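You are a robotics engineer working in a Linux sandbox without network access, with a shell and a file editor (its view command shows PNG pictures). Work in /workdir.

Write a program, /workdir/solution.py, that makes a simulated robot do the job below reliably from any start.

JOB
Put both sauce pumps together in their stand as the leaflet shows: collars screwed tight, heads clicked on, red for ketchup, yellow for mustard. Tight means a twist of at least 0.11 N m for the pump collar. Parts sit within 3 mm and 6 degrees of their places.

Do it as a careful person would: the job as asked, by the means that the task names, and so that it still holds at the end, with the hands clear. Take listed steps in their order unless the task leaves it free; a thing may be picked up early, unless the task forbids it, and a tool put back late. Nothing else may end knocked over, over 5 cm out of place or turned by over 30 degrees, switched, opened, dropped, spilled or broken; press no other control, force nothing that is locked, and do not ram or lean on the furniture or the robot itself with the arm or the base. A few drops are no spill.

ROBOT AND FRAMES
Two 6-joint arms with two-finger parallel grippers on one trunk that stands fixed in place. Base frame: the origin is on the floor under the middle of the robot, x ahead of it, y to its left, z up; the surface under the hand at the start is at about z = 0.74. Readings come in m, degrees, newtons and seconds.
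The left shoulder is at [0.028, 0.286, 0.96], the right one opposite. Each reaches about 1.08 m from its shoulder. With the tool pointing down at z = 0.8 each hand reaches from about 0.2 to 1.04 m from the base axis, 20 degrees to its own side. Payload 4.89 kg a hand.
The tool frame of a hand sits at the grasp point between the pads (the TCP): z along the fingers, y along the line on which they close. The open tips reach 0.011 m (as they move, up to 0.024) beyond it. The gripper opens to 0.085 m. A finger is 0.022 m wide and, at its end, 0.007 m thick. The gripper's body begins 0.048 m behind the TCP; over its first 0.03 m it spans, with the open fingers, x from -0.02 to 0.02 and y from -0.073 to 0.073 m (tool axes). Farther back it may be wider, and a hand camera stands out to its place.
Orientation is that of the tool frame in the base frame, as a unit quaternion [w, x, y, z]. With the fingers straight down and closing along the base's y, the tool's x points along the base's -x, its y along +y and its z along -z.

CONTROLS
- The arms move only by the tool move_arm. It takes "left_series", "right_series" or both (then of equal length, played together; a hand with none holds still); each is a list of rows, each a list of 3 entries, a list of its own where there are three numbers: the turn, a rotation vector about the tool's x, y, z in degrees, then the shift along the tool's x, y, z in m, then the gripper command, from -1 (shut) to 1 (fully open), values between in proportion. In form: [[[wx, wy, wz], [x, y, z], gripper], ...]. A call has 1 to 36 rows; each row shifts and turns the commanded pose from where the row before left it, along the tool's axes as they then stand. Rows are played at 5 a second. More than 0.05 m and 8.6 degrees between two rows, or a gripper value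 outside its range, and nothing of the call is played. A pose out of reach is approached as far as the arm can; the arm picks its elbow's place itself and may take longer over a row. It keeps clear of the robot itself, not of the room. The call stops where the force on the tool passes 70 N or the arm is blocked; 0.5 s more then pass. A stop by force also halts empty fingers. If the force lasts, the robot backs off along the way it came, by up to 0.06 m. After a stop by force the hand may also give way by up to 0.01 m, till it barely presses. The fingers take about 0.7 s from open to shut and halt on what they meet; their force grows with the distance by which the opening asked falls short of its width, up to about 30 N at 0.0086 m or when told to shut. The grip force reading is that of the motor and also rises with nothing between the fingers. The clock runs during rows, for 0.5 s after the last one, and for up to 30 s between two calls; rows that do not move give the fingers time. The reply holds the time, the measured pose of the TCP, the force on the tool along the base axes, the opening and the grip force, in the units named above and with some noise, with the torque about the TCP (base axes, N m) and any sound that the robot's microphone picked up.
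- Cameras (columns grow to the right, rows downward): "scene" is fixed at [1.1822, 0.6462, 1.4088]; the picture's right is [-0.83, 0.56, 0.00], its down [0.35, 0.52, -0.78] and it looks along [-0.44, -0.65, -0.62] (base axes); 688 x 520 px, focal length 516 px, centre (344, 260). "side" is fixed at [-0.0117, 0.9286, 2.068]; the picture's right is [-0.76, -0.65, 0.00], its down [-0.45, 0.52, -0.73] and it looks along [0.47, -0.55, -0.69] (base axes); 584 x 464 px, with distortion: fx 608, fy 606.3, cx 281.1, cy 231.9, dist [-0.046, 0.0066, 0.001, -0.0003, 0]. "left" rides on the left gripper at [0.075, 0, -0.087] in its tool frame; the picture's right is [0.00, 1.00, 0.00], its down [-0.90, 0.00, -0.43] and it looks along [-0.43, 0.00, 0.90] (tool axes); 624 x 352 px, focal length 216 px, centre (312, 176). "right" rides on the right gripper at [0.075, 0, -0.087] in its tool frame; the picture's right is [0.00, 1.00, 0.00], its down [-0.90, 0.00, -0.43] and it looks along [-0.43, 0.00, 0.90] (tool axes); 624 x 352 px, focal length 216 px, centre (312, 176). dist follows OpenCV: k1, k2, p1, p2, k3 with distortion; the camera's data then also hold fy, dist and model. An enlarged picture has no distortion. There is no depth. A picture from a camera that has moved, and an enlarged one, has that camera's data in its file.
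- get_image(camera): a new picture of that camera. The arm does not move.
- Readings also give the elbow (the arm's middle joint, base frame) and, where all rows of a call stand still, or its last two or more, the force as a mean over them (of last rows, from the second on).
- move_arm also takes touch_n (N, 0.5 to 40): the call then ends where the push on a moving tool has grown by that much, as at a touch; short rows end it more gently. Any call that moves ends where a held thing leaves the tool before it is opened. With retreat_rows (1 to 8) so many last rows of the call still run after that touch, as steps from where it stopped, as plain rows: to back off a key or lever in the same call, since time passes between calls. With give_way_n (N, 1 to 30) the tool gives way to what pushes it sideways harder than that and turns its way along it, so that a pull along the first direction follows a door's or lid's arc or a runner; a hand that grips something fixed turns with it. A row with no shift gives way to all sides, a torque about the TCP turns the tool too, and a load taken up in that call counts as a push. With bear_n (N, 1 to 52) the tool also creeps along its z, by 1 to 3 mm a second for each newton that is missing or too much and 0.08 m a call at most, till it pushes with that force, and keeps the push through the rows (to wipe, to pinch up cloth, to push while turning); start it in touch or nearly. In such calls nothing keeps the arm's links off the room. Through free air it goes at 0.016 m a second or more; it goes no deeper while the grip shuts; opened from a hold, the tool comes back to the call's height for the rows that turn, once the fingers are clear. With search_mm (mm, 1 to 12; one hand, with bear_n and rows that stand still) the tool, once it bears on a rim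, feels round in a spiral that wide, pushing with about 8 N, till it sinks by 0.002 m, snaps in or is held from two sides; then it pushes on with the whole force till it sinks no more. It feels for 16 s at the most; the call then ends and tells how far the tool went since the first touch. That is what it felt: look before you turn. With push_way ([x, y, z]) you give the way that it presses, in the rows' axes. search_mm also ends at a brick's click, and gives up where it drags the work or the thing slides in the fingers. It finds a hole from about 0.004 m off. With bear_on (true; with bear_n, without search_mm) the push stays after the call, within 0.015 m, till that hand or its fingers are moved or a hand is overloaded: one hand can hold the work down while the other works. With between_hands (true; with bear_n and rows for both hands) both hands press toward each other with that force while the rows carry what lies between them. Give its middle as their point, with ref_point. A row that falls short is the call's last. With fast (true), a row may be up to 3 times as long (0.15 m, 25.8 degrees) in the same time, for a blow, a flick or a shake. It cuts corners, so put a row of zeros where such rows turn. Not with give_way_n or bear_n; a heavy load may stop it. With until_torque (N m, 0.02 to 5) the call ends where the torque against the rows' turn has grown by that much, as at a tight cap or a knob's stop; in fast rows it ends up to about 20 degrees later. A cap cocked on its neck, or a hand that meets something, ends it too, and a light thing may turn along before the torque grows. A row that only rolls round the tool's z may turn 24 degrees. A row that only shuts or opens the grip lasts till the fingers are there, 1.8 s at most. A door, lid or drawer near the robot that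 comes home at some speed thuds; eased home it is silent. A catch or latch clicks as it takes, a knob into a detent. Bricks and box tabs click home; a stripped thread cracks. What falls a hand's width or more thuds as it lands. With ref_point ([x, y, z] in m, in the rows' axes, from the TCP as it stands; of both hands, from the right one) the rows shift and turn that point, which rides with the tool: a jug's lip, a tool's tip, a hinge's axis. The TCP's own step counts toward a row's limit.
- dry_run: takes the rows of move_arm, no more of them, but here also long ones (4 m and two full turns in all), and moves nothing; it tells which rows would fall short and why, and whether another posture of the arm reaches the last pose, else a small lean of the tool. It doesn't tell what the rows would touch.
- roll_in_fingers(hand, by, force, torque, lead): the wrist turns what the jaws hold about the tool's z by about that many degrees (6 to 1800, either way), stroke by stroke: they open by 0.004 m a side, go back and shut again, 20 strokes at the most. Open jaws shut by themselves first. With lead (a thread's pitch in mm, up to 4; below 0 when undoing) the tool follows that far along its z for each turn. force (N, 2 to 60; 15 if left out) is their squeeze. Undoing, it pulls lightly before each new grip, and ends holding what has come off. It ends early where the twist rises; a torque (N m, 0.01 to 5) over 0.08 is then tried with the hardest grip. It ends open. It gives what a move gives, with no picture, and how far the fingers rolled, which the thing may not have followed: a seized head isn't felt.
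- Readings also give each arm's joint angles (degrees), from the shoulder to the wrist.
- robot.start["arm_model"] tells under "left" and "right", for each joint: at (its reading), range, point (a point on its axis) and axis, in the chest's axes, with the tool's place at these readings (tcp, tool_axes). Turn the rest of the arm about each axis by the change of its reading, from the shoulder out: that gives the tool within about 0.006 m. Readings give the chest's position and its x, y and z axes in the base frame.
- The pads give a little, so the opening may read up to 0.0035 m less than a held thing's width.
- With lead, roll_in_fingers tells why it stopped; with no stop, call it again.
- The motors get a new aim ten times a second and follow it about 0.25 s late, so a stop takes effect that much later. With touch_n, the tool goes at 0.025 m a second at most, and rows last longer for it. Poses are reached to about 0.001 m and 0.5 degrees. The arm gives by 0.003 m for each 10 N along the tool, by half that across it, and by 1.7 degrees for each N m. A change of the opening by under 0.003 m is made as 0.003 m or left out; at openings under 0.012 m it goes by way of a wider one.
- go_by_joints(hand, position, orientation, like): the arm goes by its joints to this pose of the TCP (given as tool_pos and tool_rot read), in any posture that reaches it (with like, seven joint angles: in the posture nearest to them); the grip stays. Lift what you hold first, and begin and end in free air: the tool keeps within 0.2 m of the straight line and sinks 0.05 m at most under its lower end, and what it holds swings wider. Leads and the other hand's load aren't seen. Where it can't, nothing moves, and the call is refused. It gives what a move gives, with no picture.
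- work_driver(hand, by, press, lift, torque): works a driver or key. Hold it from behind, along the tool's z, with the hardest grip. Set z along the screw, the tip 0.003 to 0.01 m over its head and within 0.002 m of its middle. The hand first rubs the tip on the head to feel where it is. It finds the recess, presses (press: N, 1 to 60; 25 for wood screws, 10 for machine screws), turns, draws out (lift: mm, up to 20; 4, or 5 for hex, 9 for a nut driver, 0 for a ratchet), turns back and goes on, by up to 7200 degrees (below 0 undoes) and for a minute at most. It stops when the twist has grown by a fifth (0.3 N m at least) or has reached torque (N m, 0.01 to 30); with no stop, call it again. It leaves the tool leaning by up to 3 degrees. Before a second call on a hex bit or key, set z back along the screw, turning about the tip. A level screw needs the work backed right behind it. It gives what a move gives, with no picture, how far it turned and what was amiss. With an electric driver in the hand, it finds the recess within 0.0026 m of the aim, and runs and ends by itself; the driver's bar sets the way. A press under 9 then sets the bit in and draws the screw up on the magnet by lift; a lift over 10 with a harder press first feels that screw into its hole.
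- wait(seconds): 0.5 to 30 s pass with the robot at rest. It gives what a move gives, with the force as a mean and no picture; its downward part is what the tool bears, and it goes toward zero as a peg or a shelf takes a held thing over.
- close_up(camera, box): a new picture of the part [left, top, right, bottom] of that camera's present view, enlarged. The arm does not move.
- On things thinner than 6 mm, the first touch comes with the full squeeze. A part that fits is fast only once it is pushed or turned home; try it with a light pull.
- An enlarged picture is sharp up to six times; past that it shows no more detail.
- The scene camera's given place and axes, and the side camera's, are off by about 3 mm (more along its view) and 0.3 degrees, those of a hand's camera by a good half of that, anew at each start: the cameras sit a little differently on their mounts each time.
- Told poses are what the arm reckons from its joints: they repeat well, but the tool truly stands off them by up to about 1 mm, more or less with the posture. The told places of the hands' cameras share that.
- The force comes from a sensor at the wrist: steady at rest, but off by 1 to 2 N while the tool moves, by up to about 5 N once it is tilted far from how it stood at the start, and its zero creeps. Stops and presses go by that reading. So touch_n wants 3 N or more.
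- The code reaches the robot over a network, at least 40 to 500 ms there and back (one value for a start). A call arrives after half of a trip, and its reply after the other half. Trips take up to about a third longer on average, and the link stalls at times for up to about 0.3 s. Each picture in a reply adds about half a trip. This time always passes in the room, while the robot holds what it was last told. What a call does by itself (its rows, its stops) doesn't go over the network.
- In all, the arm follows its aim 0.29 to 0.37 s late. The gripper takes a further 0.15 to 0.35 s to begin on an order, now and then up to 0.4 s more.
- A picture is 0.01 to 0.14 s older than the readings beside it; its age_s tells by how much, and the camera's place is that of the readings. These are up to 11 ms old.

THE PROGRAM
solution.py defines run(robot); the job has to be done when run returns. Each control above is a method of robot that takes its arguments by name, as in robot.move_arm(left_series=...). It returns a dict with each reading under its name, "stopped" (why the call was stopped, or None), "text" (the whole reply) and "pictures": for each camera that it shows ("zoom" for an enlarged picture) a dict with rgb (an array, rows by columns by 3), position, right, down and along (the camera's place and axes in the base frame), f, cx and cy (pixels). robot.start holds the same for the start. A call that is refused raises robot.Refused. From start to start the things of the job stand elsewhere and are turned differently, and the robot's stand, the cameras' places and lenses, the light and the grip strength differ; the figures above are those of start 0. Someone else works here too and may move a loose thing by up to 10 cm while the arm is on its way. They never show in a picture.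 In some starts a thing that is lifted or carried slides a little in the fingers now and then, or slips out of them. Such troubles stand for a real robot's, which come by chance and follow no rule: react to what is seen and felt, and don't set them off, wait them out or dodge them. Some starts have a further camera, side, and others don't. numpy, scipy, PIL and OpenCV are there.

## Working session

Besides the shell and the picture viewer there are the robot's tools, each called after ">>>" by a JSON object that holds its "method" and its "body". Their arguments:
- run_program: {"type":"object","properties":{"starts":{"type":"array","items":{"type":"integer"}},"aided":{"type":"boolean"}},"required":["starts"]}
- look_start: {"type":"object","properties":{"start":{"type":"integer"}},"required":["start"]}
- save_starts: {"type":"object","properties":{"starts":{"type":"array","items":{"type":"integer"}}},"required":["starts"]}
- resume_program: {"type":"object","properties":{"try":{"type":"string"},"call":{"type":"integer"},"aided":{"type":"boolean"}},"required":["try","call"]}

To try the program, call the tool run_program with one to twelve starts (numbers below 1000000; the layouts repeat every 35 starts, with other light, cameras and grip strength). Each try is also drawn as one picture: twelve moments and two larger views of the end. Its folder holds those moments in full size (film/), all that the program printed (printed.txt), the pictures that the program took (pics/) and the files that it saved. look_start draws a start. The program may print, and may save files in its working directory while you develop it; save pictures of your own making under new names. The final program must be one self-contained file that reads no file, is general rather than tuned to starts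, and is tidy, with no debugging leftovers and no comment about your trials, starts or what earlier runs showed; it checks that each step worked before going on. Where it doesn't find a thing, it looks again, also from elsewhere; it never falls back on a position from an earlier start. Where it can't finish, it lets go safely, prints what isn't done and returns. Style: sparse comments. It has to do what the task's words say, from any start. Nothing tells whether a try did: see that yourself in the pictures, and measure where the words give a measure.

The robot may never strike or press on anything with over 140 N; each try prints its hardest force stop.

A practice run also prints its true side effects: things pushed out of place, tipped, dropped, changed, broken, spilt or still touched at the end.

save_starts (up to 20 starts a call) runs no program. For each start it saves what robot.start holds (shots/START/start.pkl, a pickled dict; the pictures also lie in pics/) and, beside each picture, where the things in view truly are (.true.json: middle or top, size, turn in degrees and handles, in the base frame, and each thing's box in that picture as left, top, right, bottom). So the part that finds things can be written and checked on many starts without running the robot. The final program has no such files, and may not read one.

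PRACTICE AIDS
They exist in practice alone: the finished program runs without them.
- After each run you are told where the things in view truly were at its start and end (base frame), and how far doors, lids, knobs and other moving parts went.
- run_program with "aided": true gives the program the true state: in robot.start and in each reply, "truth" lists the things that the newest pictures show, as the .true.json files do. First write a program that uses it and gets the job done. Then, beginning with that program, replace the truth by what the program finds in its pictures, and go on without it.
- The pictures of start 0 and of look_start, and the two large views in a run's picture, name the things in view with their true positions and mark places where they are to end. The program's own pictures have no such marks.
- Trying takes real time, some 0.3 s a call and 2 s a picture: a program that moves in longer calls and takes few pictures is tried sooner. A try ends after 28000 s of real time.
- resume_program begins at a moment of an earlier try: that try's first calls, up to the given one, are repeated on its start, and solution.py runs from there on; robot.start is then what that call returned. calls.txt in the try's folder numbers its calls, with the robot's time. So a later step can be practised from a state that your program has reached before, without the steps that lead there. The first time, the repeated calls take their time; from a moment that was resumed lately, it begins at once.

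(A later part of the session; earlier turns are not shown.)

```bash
                self.set_stand([thing for thing in known if thing.kind == kind])
                known += built
        self.things = known + held
        debug('survey', self, search.views)
        return len(self.things) == len(FLAT) + 2 * len(SEATS)

    def set_stand(self, found):
        if not found:
            raise Missing('the stand is not to be seen')
        stand = found[0]
        stand.T = frame((*stand.T[:2, 3], TABLE), UP, stand.T[:3, 0])
        for pump in self.pumps:
            for part in pump.built():
                part.T = stand.T @ inverse(pump.parts['stand'].T) @ part.T
            pump.parts['stand'] = stand

    def look_round(self):
        if not self.survey():
            self.survey()

    def choose(self, pump, kind):
        """A part that lies on the pump already; else a head by its colour, or the part from that head's board."""
        parts = [part for part in self.loose(kind) if kind != 'head' or part.colour == pump.colour]
        if not parts:
            self.mistaken = []
            raise Missing(f'no {kind} is to be seen')
        heads = [(head.middle, 1 if head.colour == pump.colour else -1) for head in self.loose('head')]
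        return min(parts, key=lambda part: sum(sign * np.linalg.norm(part.middle - place) for place, sign in heads) - 10 * pump.bears(part))

    def inspect(self, hand, part):
        """Measures a loose part, and what is next to it, from close by."""
        points = body(part)
        view = self.look(hand, points + 0.012 * unit(points - part.middle))
        trial, others = Thing(part.kind, part.T), self.others(part)
        spread = freedom((0.003, 0.003, 0.001), (1, 1, 5) if part.axis[2] > 0.999 else 4)
        refit(fit(trial, [view], spread, others, 600), [view], spread, others, trial.axis[2] < 0.7)
        score = judge(trial, [view], others)
        debug('fit', self, 'inspect', [view], trial, part.T, others, score)
        if score < 0.25 or trial.colour != part.colour:
            self.mistaken.append((part.kind, part.middle))
            self.refused.append(hand.aim @ pose(UP * HOVER))
            self.things.remove(part)
            raise Missing(f'the {part.kind} is not where it was')
        for floor in (TABLE, BOARD_TOP):
            if abs(lowest(trial) - floor) < 0.0025:
                ray = trial.middle - view.eye
                trial.T = shifted(trial.T, ray * (floor - lowest(trial)) / min(ray[2], -0.5 * np.linalg.norm(ray)))
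        part.T = trial.T
        for thing in self.loose(*SEARCH_ORDER):
            if thing is not part and distance(points, thing.solids()).min() < 0.02:
                trial = fit(Thing(thing.kind, thing.T), [view], freedom((0.002, 0.002, 0), 0), self.others(thing))
                thing.T = trial.T if trial.score > 0.4 and trial.seen > 0.05 else thing.T

    # ------------------------------------------------------------ picking up

    def hover(self, part, pump):
        """Brings a hand over a part, in a way that suits where it is to go, and returns the grasp, if there is any."""
        lift, hand = 0.05, None
        if pump and pump.bears(part):
            lift = max(lift, pump.mouth(part.kind)[2, 3] - lowest(part) + ABOVE_MOUTH)
        for looks_taken in range(5):
            grasp = hand and self.grasp(part, [hand], pump, lift, self.refused)
            grasp = grasp or self.grasp(part, list(self.hands.values()), pump, lift, self.refused)
            if grasp is None or grasp.hand is hand and close(hand.aim, grasp.hover, 0.012 * looks_taken, 10 * looks_taken):
                return grasp
            hand = grasp.hand
            debug('grasp', self, part, grasp)
            if pump:
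                way = self.placing(hand, part, inverse(part.T) @ grasp.T, grasp.width, pump)[1]
                self.post_watcher(hand, pump, part.kind, way.hover, way.final, way.away, grasp.hover, grasp.T)
            self.make_room(hand, grasp.T, grasp.lifted)
            self.go(hand, grasp.hover, grasp.opening)
            self.inspect(hand, part)
        raise Trouble(f'the {part.kind} does not keep still')

    def pick(self, part, grasp):
        hand = grasp.hand
        hand.ask(grasp.opening)
        self.play({hand: line(hand.aim, grasp.hover, 0.01, 4) + [grasp.hover] * 2})
        self.creep(hand, (grasp.T @ pose(-UP * 0.008), 0.005), (grasp.T, 0.002))
        if close(self.tool(hand), grasp.T, 0.003, 2):
            if self.reading['stopped']:
                self.play({hand: [shifted(hand.aim, UP * 0.001)]})
            self.fingers(hand, 0)
            debug('note', f'shut {hand.gap * 1000:.1f} for {grasp.width * 1000:.1f}')
            if holds(hand.gap, grasp.width):
                hand.held, hand.hold, hand.width = part, inverse(part.T) @ grasp.T, grasp.width
                if self.creep(hand, (grasp.lifted, 0.005), touch=12):
                    return hand
                self.creep(hand, (grasp.T, 0.003))
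        self.refused.append(grasp.T)
        self.back_off(hand, grasp.opening, HOVER)
        raise Missing(f'the {part.kind} could not be taken')

    def set_down(self, hand):
        part = hand.held
        way = self.placing(hand, part, hand.hold, hand.width, None)[1]
        if way is None:
            raise Trouble(f'there is no place for the {part.kind}')
        debug('note', f'set down {part.kind} at {at(way.final) * 1000} tilt {angle((way.final @ inverse(hand.hold))[:3, 2], UP):.0f}')
        self.go(hand, way.hover)
        self.creep(hand, (way.hover, 1), (shifted(way.final, UP * 0.006), 0.004), (shifted(way.final, -UP * 0.002), 0.001), touch=4)
        self.back_off(hand, way.opening, BACK_OFF)
        self.refused = []

    def free_up(self, part):
        """Moves a part that cannot be taken as it lies to a better place, or else what is next to it."""
        hand = self.nearest_hand(part.middle)
        self.go(hand, self.viewpoint(hand, body(part), 0.18, (80, 60)), OPEN)
        self.inspect(hand, part)
        for thing in sorted(self.loose(*SEATS), key=lambda thing: np.linalg.norm(thing.middle - part.middle)):
            grasp = np.linalg.norm(thing.middle - part.middle) < 0.11 and self.hover(thing, None)
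            if grasp:
                return self.set_down(self.pick(thing, grasp))

    def fetch(self, pump, kind):
        """Takes the next part for a pump, and returns the hand that has it."""
        part = self.choose(pump, kind)
        grasp = self.hover(part, pump)
        if grasp is None:
            self.free_up(part)
            grasp = self.hover(part, pump)
        if grasp is None:
            self.refused = []
            raise Trouble(f'the {kind} cannot be taken as it lies')
        return self.pick(part, grasp)

    # ------------------------------------------------------------ measuring at the pump

    def post_watcher(self, hand, pump, kind, T, *more):
        """Brings the other camera to where it sees the mouth from the side, across this hand's view from T and out of its way."""
        watcher, mouth = self.other(hand), pump.mouth(kind)[:3, 3]
        points = mouth + np.vstack([around(0.012, z) for z in (0.002, 0.02)])
        avoid = [solid for P in (T, shifted(T, UP * 0.05), *more) for solid in arm_solids(hand.name, P, OPEN)]
        goal = self.viewpoint(watcher, points, 0.27, (25, 38, 55), at(T @ MOUNT) - mouth, avoid, hand_solids(T, 0.04))
        if not close(watcher.aim, goal, 0.01, 3):
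            self.go(watcher, goal, OPEN)

    def observe(self, hand, pump, part):
        """Pictures of a part at its pump from both hands, made to agree on where the pump stands."""
        landmark, mouth = pump.parts[LANDMARKS[part.kind]], pump.mouth(part.kind)[:3, 3]
        points, others = body(landmark), self.others(landmark)
        near = (np.linalg.norm((points - mouth)[:, :2], axis=1) < 0.055) & (points[:, 2] > points[:, 2].max() - 0.025)
        points = np.vstack([body(part), points[near]])
        own, side = self.look(hand, points), self.look(self.other(hand), points)
        turn = {'barrel': 20 if pump.tight else 5, 'stand': 0.3}.get(landmark.kind, 0)
        mine = fit(Thing(landmark.kind, landmark.T), [own], freedom((0.002, 0.002, 0), (0, 0, turn)), others, 600)
        debug('fit', self, 'landmark', [own], mine, landmark.T, others)
        place = mine.T if mine.score > 0.25 and mine.seen > 0.04 else landmark.T
        twin = fit(Thing(landmark.kind, place), [side], freedom(0.002, 0), others, 800)
        debug('fit', self, 'twin', [side], twin, place, others)
        if twin.score < 0.2:
            raise Missing(f'the {landmark.kind} is not where it was')
        side.eye, shift = side.eye + (place - twin.T)[:3, 3], (place - landmark.T)[:3, 3]
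        for thing in pump.built() + [part] * (part is not hand.held):
            thing.T = shifted(thing.T, shift)
        landmark.T = place
        if part.kind in ('collar', 'head'):
            plunger = pump.parts['plunger']
            trial = fit(Thing('plunger', plunger.T), [own, side], freedom((0.001, 0.001, 0), (1, 1, 0)), self.others(plunger), 600)
            debug('fit', self, 'stem', [own, side], trial, plunger.T, self.others(plunger))
            plunger.T = trial.T if trial.score > 0.3 and trial.seen > 0.05 else plunger.T
        return [own, side]

    def measure(self, part, views, *elsewhere):
        """Fits a part near its expected pose, or, failing that, farther from it. Tells whether it was seen."""
        others, best = self.others(part), None
        for k, T in enumerate([part.T, part.T, *elsewhere]):
            spread = freedom(0.005 if k else 0.0015, 0 if part.kind == 'ball' else 8 if k else 2)
            trial = refit(fit(Thing(part.kind, T), views, spread, others, 1500), views, spread * 0.5, others, False)
            best = trial if best is None or trial.score > best.score + 0.03 else best
            if k and best.score > 0.42:
                break
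        debug('fit', self, 'part', views, best, part.T, others)
        part.T = best.T if best.score > 0.25 else part.T
        return best.score > 0.25

    def seated(self, hand, pump, part):
        """Looks whether a part sits at its place."""
        if part.kind in ('ball', 'spring'):
            part.T = pump.seat(part.kind)
            return self.in_bore(pump, part) or self.things.remove(part)
        views = self.observe(hand, pump, part)
        seat = pump.seat(part.kind, TIGHT_HEIGHT if part.kind == 'collar' and pump.tight else None)
        if not self.measure(part, views, shifted(seat, UP * 0.008), pump.mouth(part.kind) @ inverse(seat) @ part.T):
            return self.things.remove(part)
        off = (part.T - seat)[:3, 3]
        debug('note', f'seated: off {off * 1000} tilt {angle(part.axis, UP):.1f} yaw {wrap(bearing(part.T[:3, 0]) - bearing(seat[:3, 0])):.1f}')
        askew = part.kind == 'head' and angle(part.T[:3, 0], seat[:3, 0]) > 3.5
        if abs(off[2]) > 0.0025 or np.linalg.norm(off[:2]) > 0.003 or angle(part.axis, UP) > 4.5 or askew:
            return False
        part.T = frame((*part.T[:2, 3], seat[2, 3]), part.axis if part.kind == 'plunger' else UP, part.T[:3, 0])
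        return True

    def in_bore(self, pump, part):
        """Looks down the barrel: its foot is black until the ball lies there, and so is its ledge until the spring stands on it."""
        barrel = pump.parts['barrel']
        top, hand = at(barrel.T, z=0.107), self.nearest_hand(barrel.middle)
        self.go(hand, self.viewpoint(hand, top + around(0.005, 0), 0.17, (89.9,)))
        self.play({hand: [hand.aim]})
        view = self.look(hand, top + around(0.024, 0))
        trial = fit(Thing('barrel', barrel.T), [view], freedom((0.002, 0.002, 0), (0, 0, 5)), tries=400)
        debug('fit', self, 'bore', [view], trial, barrel.T, ())
        if trial.score < 0.25:
            raise Missing('the barrel is not where it was')
        grey, steps = view.rgb.mean(2), np.arange(-1.5, 1.6, 0.25)

        def brightness(r, z, x=0, y=0):
            return np.percentile(sample(grey, view.project(apply(trial.T, (around(r, z, 40) + (x, y, 0)) * MM))[0][None]), 70)

        level = brightness(4, 20) if part.kind == 'ball' else min(brightness(10, 23, x, y) for x in steps for y in steps)
        debug('note', f'bore {part.kind} {level / brightness(11, 55):.2f}')
        return level > 0.5 * brightness(11, 55)

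    def landed(self, pump, kind):
        """Looks on the pump for a part that is nowhere on the table, and returns it if it sits right there."""
        part, hand = Thing(kind, pump.seat(kind), pump.colour), self.nearest_hand(pump.seat(kind)[:3, 3])
        part.colour = {'head': pump.colour, 'ball': 'glitter', 'spring': 'glitter', 'plunger': 'dark', 'collar': 'dark'}.get(kind)
        self.things.append(part)
        if kind not in ('ball', 'spring'):
            self.go(hand, self.viewpoint(hand, at(pump.mouth(kind)) + around(0.012, 0.01), 0.2, (55, 70)))
            self.post_watcher(hand, pump, kind, hand.aim)
        return part if self.seated(hand, pump, part) else None

    # ------------------------------------------------------------ putting on

    def align(self, hand, pump):
        """Brings the held part over its mouth, by what both cameras show."""
        part = hand.held
        way = self.placing(hand, part, hand.hold, hand.width, pump)[1]
        for _ in range(4):
            if way is None:
                break
            self.post_watcher(hand, pump, part.kind, way.hover, way.final, way.away)
            if not close(hand.aim, way.hover, 0.02, 10):
                self.go(hand, shifted(way.hover, UP * 0.025))
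            arrived = self.creep(hand, (way.hover, 0.005), (way.hover, 1))
            views = self.observe(hand, pump, part)
            slid = [shifted(part.T, -UP * length) for length in (0.009, 0.018)]
            swung = [turned(part.T, at(hand.aim, z=0.012), hand.aim[:3, 1] * turn) for turn in (-18, 18)]
            if not self.measure(part, views, *slid, *swung):
                break
            hand.hold = inverse(part.T) @ views[0].tool
            way = self.placing(hand, part, hand.hold, hand.width, pump)[1]
            if arrived and way and close(hand.aim, way.hover, 0.003, 2.5):
                return way
        self.set_down(hand)
        raise Missing(f'the {part.kind} could not be lined up as it was held')

    def lower(self, hand, way, probes):
        """Lowers the held part through its mouth, feeling beside it where it catches, and tells whether it went in."""
        depth = (way.entry - way.final)[2, 3]
        enough, end = depth - 0.001 if hand.held.kind == 'head' else 0.002, shifted(way.final, -UP * 0.0012 * (way.drop == 0))
        legs = [(way.hover, 0.001), (way.hover, 1), (shifted(way.entry, UP * 0.004), 0.004)]
        if depth > 0.02:
            legs += [(shifted(way.entry, -UP * 0.004), 0.0015), (shifted(way.final, UP * 0.008), 0.004)]
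        self.creep(hand, *[leg for leg in legs if leg[0][2, 3] > way.final[2, 3]], (end, 0.0015))
        for probe in [*probes, None]:
            short = (self.tool(hand) - way.final)[2, 3]
            debug('note', f'lowered: short {short * 1000:.1f} of depth {depth * 1000:.1f}, drop {way.drop * 1000:.1f}')
            if short < enough or probe is None:
                return short < enough
            start = shifted(way.final, probe + UP * (short + 0.002))
            self.play({hand: [shifted(hand.aim, UP * 0.002), start, start]})
            self.creep(hand, (shifted(end, probe), 0.0015))

    def click(self, hand, pump, way):
        """Pushes a head home; if the grip is too weak for that, the fingertips press on its top."""
        self.creep(hand, (shifted(hand.aim, -UP * 0.02), 0.0015), touch=24)
        heard, head = 'snap' in self.reading['text'], hand.held
        self.back_off(hand, way.opening, BACK_OFF)
        head.T = pump.seat('head')
        if not heard:
            top = at(head.T, z=head.shape.height + fingertip(0))
            poses = frame(top, -UP, heading(np.arange(0, 360, 30)))
            press = poses[np.argmin(strain(hand.name, poses, shifted(poses, UP * BACK_OFF)) + travel(hand.name, hand.aim, poses))]
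            self.go(hand, shifted(press, UP * 0.035))
            self.fingers(hand, 0)
            self.creep(hand, (shifted(press, UP * 0.012), 0.004), (shifted(press, -UP * 0.01), 0.0015), touch=28)
            self.play({hand: line(hand.aim, shifted(press, UP * BACK_OFF), 0.01)})
            self.fingers(hand, OPEN)

    def insert(self, hand, pump):
        part = hand.held
        for probes in ((), PROBES):
            way = self.align(hand, pump)
            if self.lower(hand, way, probes):
                break
            self.play({hand: line(hand.aim, way.hover, 0.005)})
        else:
            raise Trouble(f'the {part.kind} caught on its way down')
        if part.kind == 'head':
            self.click(hand, pump, way)
        else:
            self.back_off(hand, way.opening, BACK_OFF)
            part.T = shifted(part.T, -UP * way.drop)
        if not self.seated(hand, pump, part):
            raise Missing(f'the {part.kind} does not sit right')
        return part

    def put_on(self, pump, kind):
        hand, part = next((hand for hand in self.hands.values() if hand.held), None), None
        if hand is None and len(self.loose(kind)) < sum(kind not in other.parts for other in self.pumps):
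            part = not any(map(pump.bears, self.loose(kind))) and self.landed(pump, kind)
        pump.parts[kind] = part or self.insert(hand or self.fetch(pump, kind), pump)
        self.mistaken, self.refused = [], []

    # ------------------------------------------------------------ the collar

    @contextmanager
    def reached_in(self, hand, goal, opening, length):
        """The hand goes straight on to the goal, and lets go and draws back whatever happens there."""
        try:
            if not self.creep(hand, (goal @ pose(-UP * length), 0.002), (goal, 0.005)):
                raise Trouble(f'the {hand.name} hand met something at the pump')
            yield
        finally:
            self.back_off(hand, opening, length)

    def clamp(self, hand, width):
        self.fingers(hand, 0)
        debug('note', f'clamp {hand.gap * 1000:.1f}')
        if not holds(hand.gap, width):
            raise Trouble(f'the {hand.name} hand has no hold at the pump')

    def offset(self, hand, thing, points, spread):
        """How far a built part is off its known place, as this hand's camera has it."""
        view = self.look(hand, points)
        trial = fit(Thing(thing.kind, thing.T), [view], spread, self.others(thing), 600)
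        debug('fit', self, 'offset', [view], trial, thing.T, self.others(thing))
        if trial.score < 0.2:
            raise Missing(f'the {thing.kind} is not where it was')
        return (trial.T - thing.T)[:3, 3]

    def screw(self, turner, first, span):
        """One stroke on the collar, in small steps once it bites. Tells whether the collar got tight."""
        def turned_on(T, degrees):
            return T @ pose(UP * PITCH * degrees / 360, UP * degrees)

        self.play({turner: [turner.aim] * 2})
        idle, used, twist, bites = self.read(turner, 'ft_torque')[2], 0, 0, 0
        self.clamp(turner, 0.039)
        while twist < TIGHT and used < span + (12 if bites else -4):
            if bites:
                self.play({turner: [turned_on(turner.aim, 3 if twist > 0.1 else 6)] * 3})
            else:
                rows = [turned_on(turner.aim, turn) for turn in np.linspace(0, span - used, int((span - used) / 8) + 2)[1:]]
                bites = 0 if self.play({turner: rows}, until_torque=0.08) else 5
            used = wrap(bearing(first[:3, 0]) - bearing(turner.aim[:3, 0]) - 150) + 150
            twist = abs(self.read(turner, 'ft_torque')[2] - idle)
            bites = 4 if twist > 0.06 else max(bites - 1, 0)
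            debug('note', f'twist {twist:.3f} at {used:.0f}')
        if twist < TIGHT:
            self.fingers(turner, TURN_OPENING)
            self.play({turner: [first @ spin(turn) for turn in np.arange(used, 0, -16)] + [first] * 2})
        return twist >= TIGHT

    def tighten(self, pump):
        """One hand keeps the barrel from turning while the other screws the collar down."""
        cover, collar = pump.parts['cover'], pump.parts['collar']
        holder, hold, stroke = self.wrench(pump)
        turner, across = self.other(holder), hold[:3, 1]
        debug('note', f'holder {holder.name} way {bearing(hold[:3, 2]):.0f} stroke {len(stroke) * 8 - 8}')
        if clearance(turner.name, turner.aim, turner.skin(0.012), arm_solids(holder.name, hold, OPEN)) < 0.02:
            self.park(turner)
        self.go(holder, hold @ pose(-UP * HOLD_AWAY), HOLD_OPENING)
        off = self.offset(holder, cover, np.vstack([body(cover), body(collar)]), freedom((0.001, 0.002, 0.001), 0, hold[:3, :3]))
        with self.reached_in(holder, shifted(hold, across * (across @ off)), HOLD_OPENING, HOLD_AWAY):
            self.clamp(holder, 0.044)
            self.go(turner, shifted(stroke[0], UP * TURN_AWAY), TURN_OPENING, make_room=False)
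            off = self.offset(turner, collar, body(collar) + 0.01 * unit(body(collar) - collar.middle), freedom((0.002, 0.002, 0.001), 0))
            first, span = shifted(stroke[0], (at(collar.T) + off - at(stroke[0])) * (1, 1, 0)), 8 * len(stroke) - 8
            with self.reached_in(turner, first, TURN_OPENING, TURN_AWAY):
                pump.tight = any(self.screw(turner, first, span) for _ in range(1400 // span))
        collar.T = pump.seat('collar', TIGHT_HEIGHT)
        self.post_watcher(turner, pump, 'collar', turner.aim)
        if not (pump.tight and self.seated(turner, pump, collar)):
            pump.tight = False
            self.things += [collar] * (collar not in self.things)
            raise Trouble('the collar is not down and tight')

    # ------------------------------------------------------------ the whole

    def persist(self, step, *arguments):
        """Does a step; after a mishap does it again, with a new look round where that may help."""
        unsure = not self.things
        for attempt in range(ATTEMPTS):
            try:
                if unsure:
                    self.look_round()
                return step(*arguments)
            except Trouble as trouble:
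                print(f'Mishap: {trouble}.')
                unsure = isinstance(trouble, Missing) or attempt % 2 == 1 or not self.things
                debug('trouble', self, trouble)
        raise Trouble('too many mishaps')

    def work(self):
        self.calibrate()
        for kind in SEATS:
            for pump in self.pumps:
                debug('note', f'=== {kind} {pump.colour}')
                self.persist(self.put_on, pump, kind)
                if kind == 'collar':
                    self.persist(self.tighten, pump)

    def stand_clear(self):
        for hand in self.hands.values():
            with suppress(Trouble):
                if hand.held:
                    self.set_down(hand)
        for hand in self.hands.values():
            with suppress(Trouble):
                self.park(hand)

    def left_to_do(self):
        for pump in self.pumps:
            steps = [f'put on the {kind}' for kind in SEATS if kind not in pump.parts] + ['tighten the collar'] * (not pump.tight)
            if steps:
                yield f'Not done on the {pump.colour} pump: ' + ', '.join(steps) + '.'


def run(robot):
    job = Job(robot)
    with suppress(Trouble):
        job.work()
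    job.stand_clear()
    print('\n'.join(job.left_to_do()) or 'Both pumps are assembled.')
E
python3 - <<'E'
p='/workdir/src/g_rig.py'; s=open(p).read()
a=s.index("    def go(self"); b=s.index("    def make_room")
s=s[:a]+'''    def go(self, hand, goal, opening=None, make_room=True):
        """Takes a free way to the goal; the other arm is parked if it is in the way."""
        if make_room:
            self.make_room(hand, goal)
        if opening is not None:
            hand.ask(opening)
        try:
            way = self.route(hand, goal)
        except Trouble:
            if not make_room:
                raise
            self.park(self.other(hand))
            way = self.route(hand, goal)
        if not self.play({hand: way}):
            raise Missing(f'the {hand.name} arm was stopped on its way')

'''+s[b:]
a=s.index("    def park(self"); b=s.index("    def pixels")
s=s[:a]+'''    def park(self, hand):
        goal = frame((0.5, 0.42 * SIDE[hand.name], 1.06), -UP, -EX)
        if not close(hand.aim, goal, 0.01, 5):
            self.go(hand, goal, make_room=False)

'''+s[b:]
open(p,'w').write(s)
E
python3 dev/build.py
```

```text
1945 lines
```

```bash
cd /workdir; wc -l src/*.py; cat src/a_head.py src/b_arm.py
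```

```text
  113 src/a_head.py
   55 src/b_arm.py
  228 src/c_shapes.py
  166 src/d_see.py
  216 src/e_find.py
  428 src/f_plan.py
  164 src/g_rig.py
  477 src/h_job.py
 1847 total
"""Assembles two sauce pumps in their stand, using the hand cameras and the wrist force sensors."""
from collections import namedtuple
from contextlib import contextmanager, suppress
from functools import lru_cache
from itertools import cycle

import cv2
import numpy as np
from scipy.spatial.transform import Rotation

MM = 0.001
TABLE = 0.74
OPEN = 0.085
EX, EY, UP = np.eye(3)
SIDE = {'left': 1, 'right': -1}
OTHER = {'left': 'right', 'right': 'left'}


class Trouble(Exception):
    """A step did not work."""


class Missing(Trouble):
    """A thing is not where it was thought to be."""


# ---------------------------------------------------------------- poses

def unit(v):
    v = np.asarray(v, float)
    return v / np.maximum(np.linalg.norm(v, axis=-1, keepdims=True), 1e-12)


def dot(a, b):
    return np.sum(a * b, axis=-1)


def heading(degrees):
    a = np.radians(degrees)
    return np.stack([np.cos(a), np.sin(a), np.zeros_like(a)], -1)


def bearing(v):
    return np.degrees(np.arctan2(v[..., 1], v[..., 0]))


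def wrap(degrees, period=360):
    return (degrees + period / 2) % period - period / 2


def angle(a, b):
    return np.degrees(np.arccos(np.clip(dot(unit(a), unit(b)), -1, 1)))


def pose(position=(0, 0, 0), turn=(0, 0, 0)):
    """A 4x4 pose from a position and a rotation vector in degrees."""
    T = np.eye(4)
    T[:3, :3] = Rotation.from_rotvec(turn, degrees=True).as_matrix()
    T[:3, 3] = position
    return T


def frame(position, z, x):
    """The pose whose z axis is z and whose x axis comes nearest to x."""
    position, z, x = np.broadcast_arrays(position, unit(z), x)
    x = unit(x - z * dot(z, x)[..., None])
    T = np.zeros(z.shape[:-1] + (4, 4))
    T[..., :3, :], T[..., 3, 3] = np.stack([x, np.cross(z, x), z, position], -1), 1
    return T


def spin(degrees):
    return frame(np.zeros(3), UP, heading(np.asarray(degrees, float)))


def inverse(T):
    return np.linalg.inv(T)


def apply(T, points):
    return points @ np.swapaxes(T[..., :3, :3], -1, -2) + T[..., None, :3, 3]


def at(T, x=0.0, y=0.0, z=0.0):
    return T[..., :3, :] @ np.array([x, y, z, 1.0])


def shifted(T, shift):
    T = T.copy()
    T[..., :3, 3] += shift
    return T


def turned(T, point, turn):
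    """T turned about a point by a rotation vector, both in the base frame."""
    return pose(point, turn) @ shifted(T, -np.asarray(point))


def turn_between(A, B):
    return Rotation.from_matrix(A[:3, :3].T @ B[:3, :3]).as_rotvec(degrees=True)


def close(A, B, shift, turn):
    return np.linalg.norm(A[:3, 3] - B[:3, 3]) < shift and np.linalg.norm(turn_between(A, B)) < turn


def line(A, B, step=0.04, turn=8.0):
    """Poses on the straight way from A to B, without A."""
    shift, rotvec = B[:3, 3] - A[:3, 3], turn_between(A, B)
    n = int(max(1, np.ceil(np.linalg.norm(shift) / step), np.ceil(np.linalg.norm(rotvec) / turn)))
    return [shifted(A @ pose(turn=rotvec * k / n), shift * k / n) for k in range(1, n + 1)]


# ---------------------------------------------------------------- the arms

UPPER_ARM, FOREARM, ARM_OFFSET, WRIST, HAND = 0.425, 0.3922, 0.1337, 0.1, 0.242
JOINT_LOW = np.array([-120, -60, 14, -55, 12, -170])
JOINT_HIGH = np.array([120, 100, 150, 262, 168, 170])


def shoulder(hand):
    return np.array([0.06, 0.42 * SIDE[hand], 0.96])


def joints_for(hand, T):
    """Joint angles for tool poses, and by how many degrees they stay within the safe range."""
    side, x, z = SIDE[hand], T[..., :3, 0], T[..., :3, 2]
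    wrist = T[..., :3, 3] - HAND * z - shoulder(hand)
    radius = np.hypot(wrist[..., 0], wrist[..., 1])
    pan = bearing(wrist) + side * np.degrees(np.arcsin(np.minimum(ARM_OFFSET / radius, 1)))
    out, across = heading(pan), heading(pan + 90)
    link = unit(np.cross(z, across))
    far, high = dot(wrist - WRIST * link, out), (wrist - WRIST * link)[..., 2]
    bend = (far ** 2 + high ** 2 - UPPER_ARM ** 2 - FOREARM ** 2) / (2 * UPPER_ARM * FOREARM)
    elbow = np.arccos(np.clip(bend, -1, 1))
    lift = np.arctan2(far, high) - np.arctan2(FOREARM * np.sin(elbow), UPPER_ARM + FOREARM * np.cos(elbow))
    pitch = np.arctan2(link[..., 2], dot(link, out))
    swing = np.pi / 2 + side * np.arcsin(np.clip(dot(z, across), -1, 1))
    roll = side * np.arctan2(dot(np.cross(link, x), z), -dot(link, x))
    q = np.degrees(np.stack([-side * np.radians(pan), lift, elbow, lift + elbow + pitch, swing, roll], -1))
    return q, np.minimum(q - JOINT_LOW, JOINT_HIGH - q).min(-1)


def arm_at(hand, q):
    """Tool poses for joint angles, and the corners of the arm from the shoulder to the gripper."""
    side = SIDE[hand]
    out, across = heading(-side * q[..., 0]), heading(90 - side * q[..., 0])
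    _, lift, elbow, wrist, swing, roll = np.moveaxis(np.radians(q)[..., None], -2, 0)
    pitch, swing, roll = wrist - lift - elbow, side * (swing - np.pi / 2), side * roll
    first = shoulder(hand) + UPPER_ARM * (np.sin(lift) * out + np.cos(lift) * UP)
    second = first + FOREARM * (np.sin(lift + elbow) * out + np.cos(lift + elbow) * UP)
    third = second - side * ARM_OFFSET * across
    link = np.cos(pitch) * out + np.sin(pitch) * UP
    z = np.cos(swing) * np.cross(across, link) + np.sin(swing) * across
    x = -np.cos(roll) * link + np.sin(roll) * np.cross(z, link)
    fourth = third + WRIST * link
    T = np.zeros(q.shape[:-1] + (4, 4))
    T[..., :3, :] = np.stack([x, np.cross(z, x), z, fourth + HAND * z], -1)
    T[..., 3, 3] = 1
    corners = [shoulder(hand) + 0 * z, first, second, third, fourth, fourth + 0.1 * z]
    return T, np.stack(corners, -2)


def fingertip(gap):
    """How far the fingers reach beyond the TCP at this opening."""
    return -0.0329 + np.sqrt(0.0572 ** 2 - (gap / 2 - 0.0054) ** 2)
```

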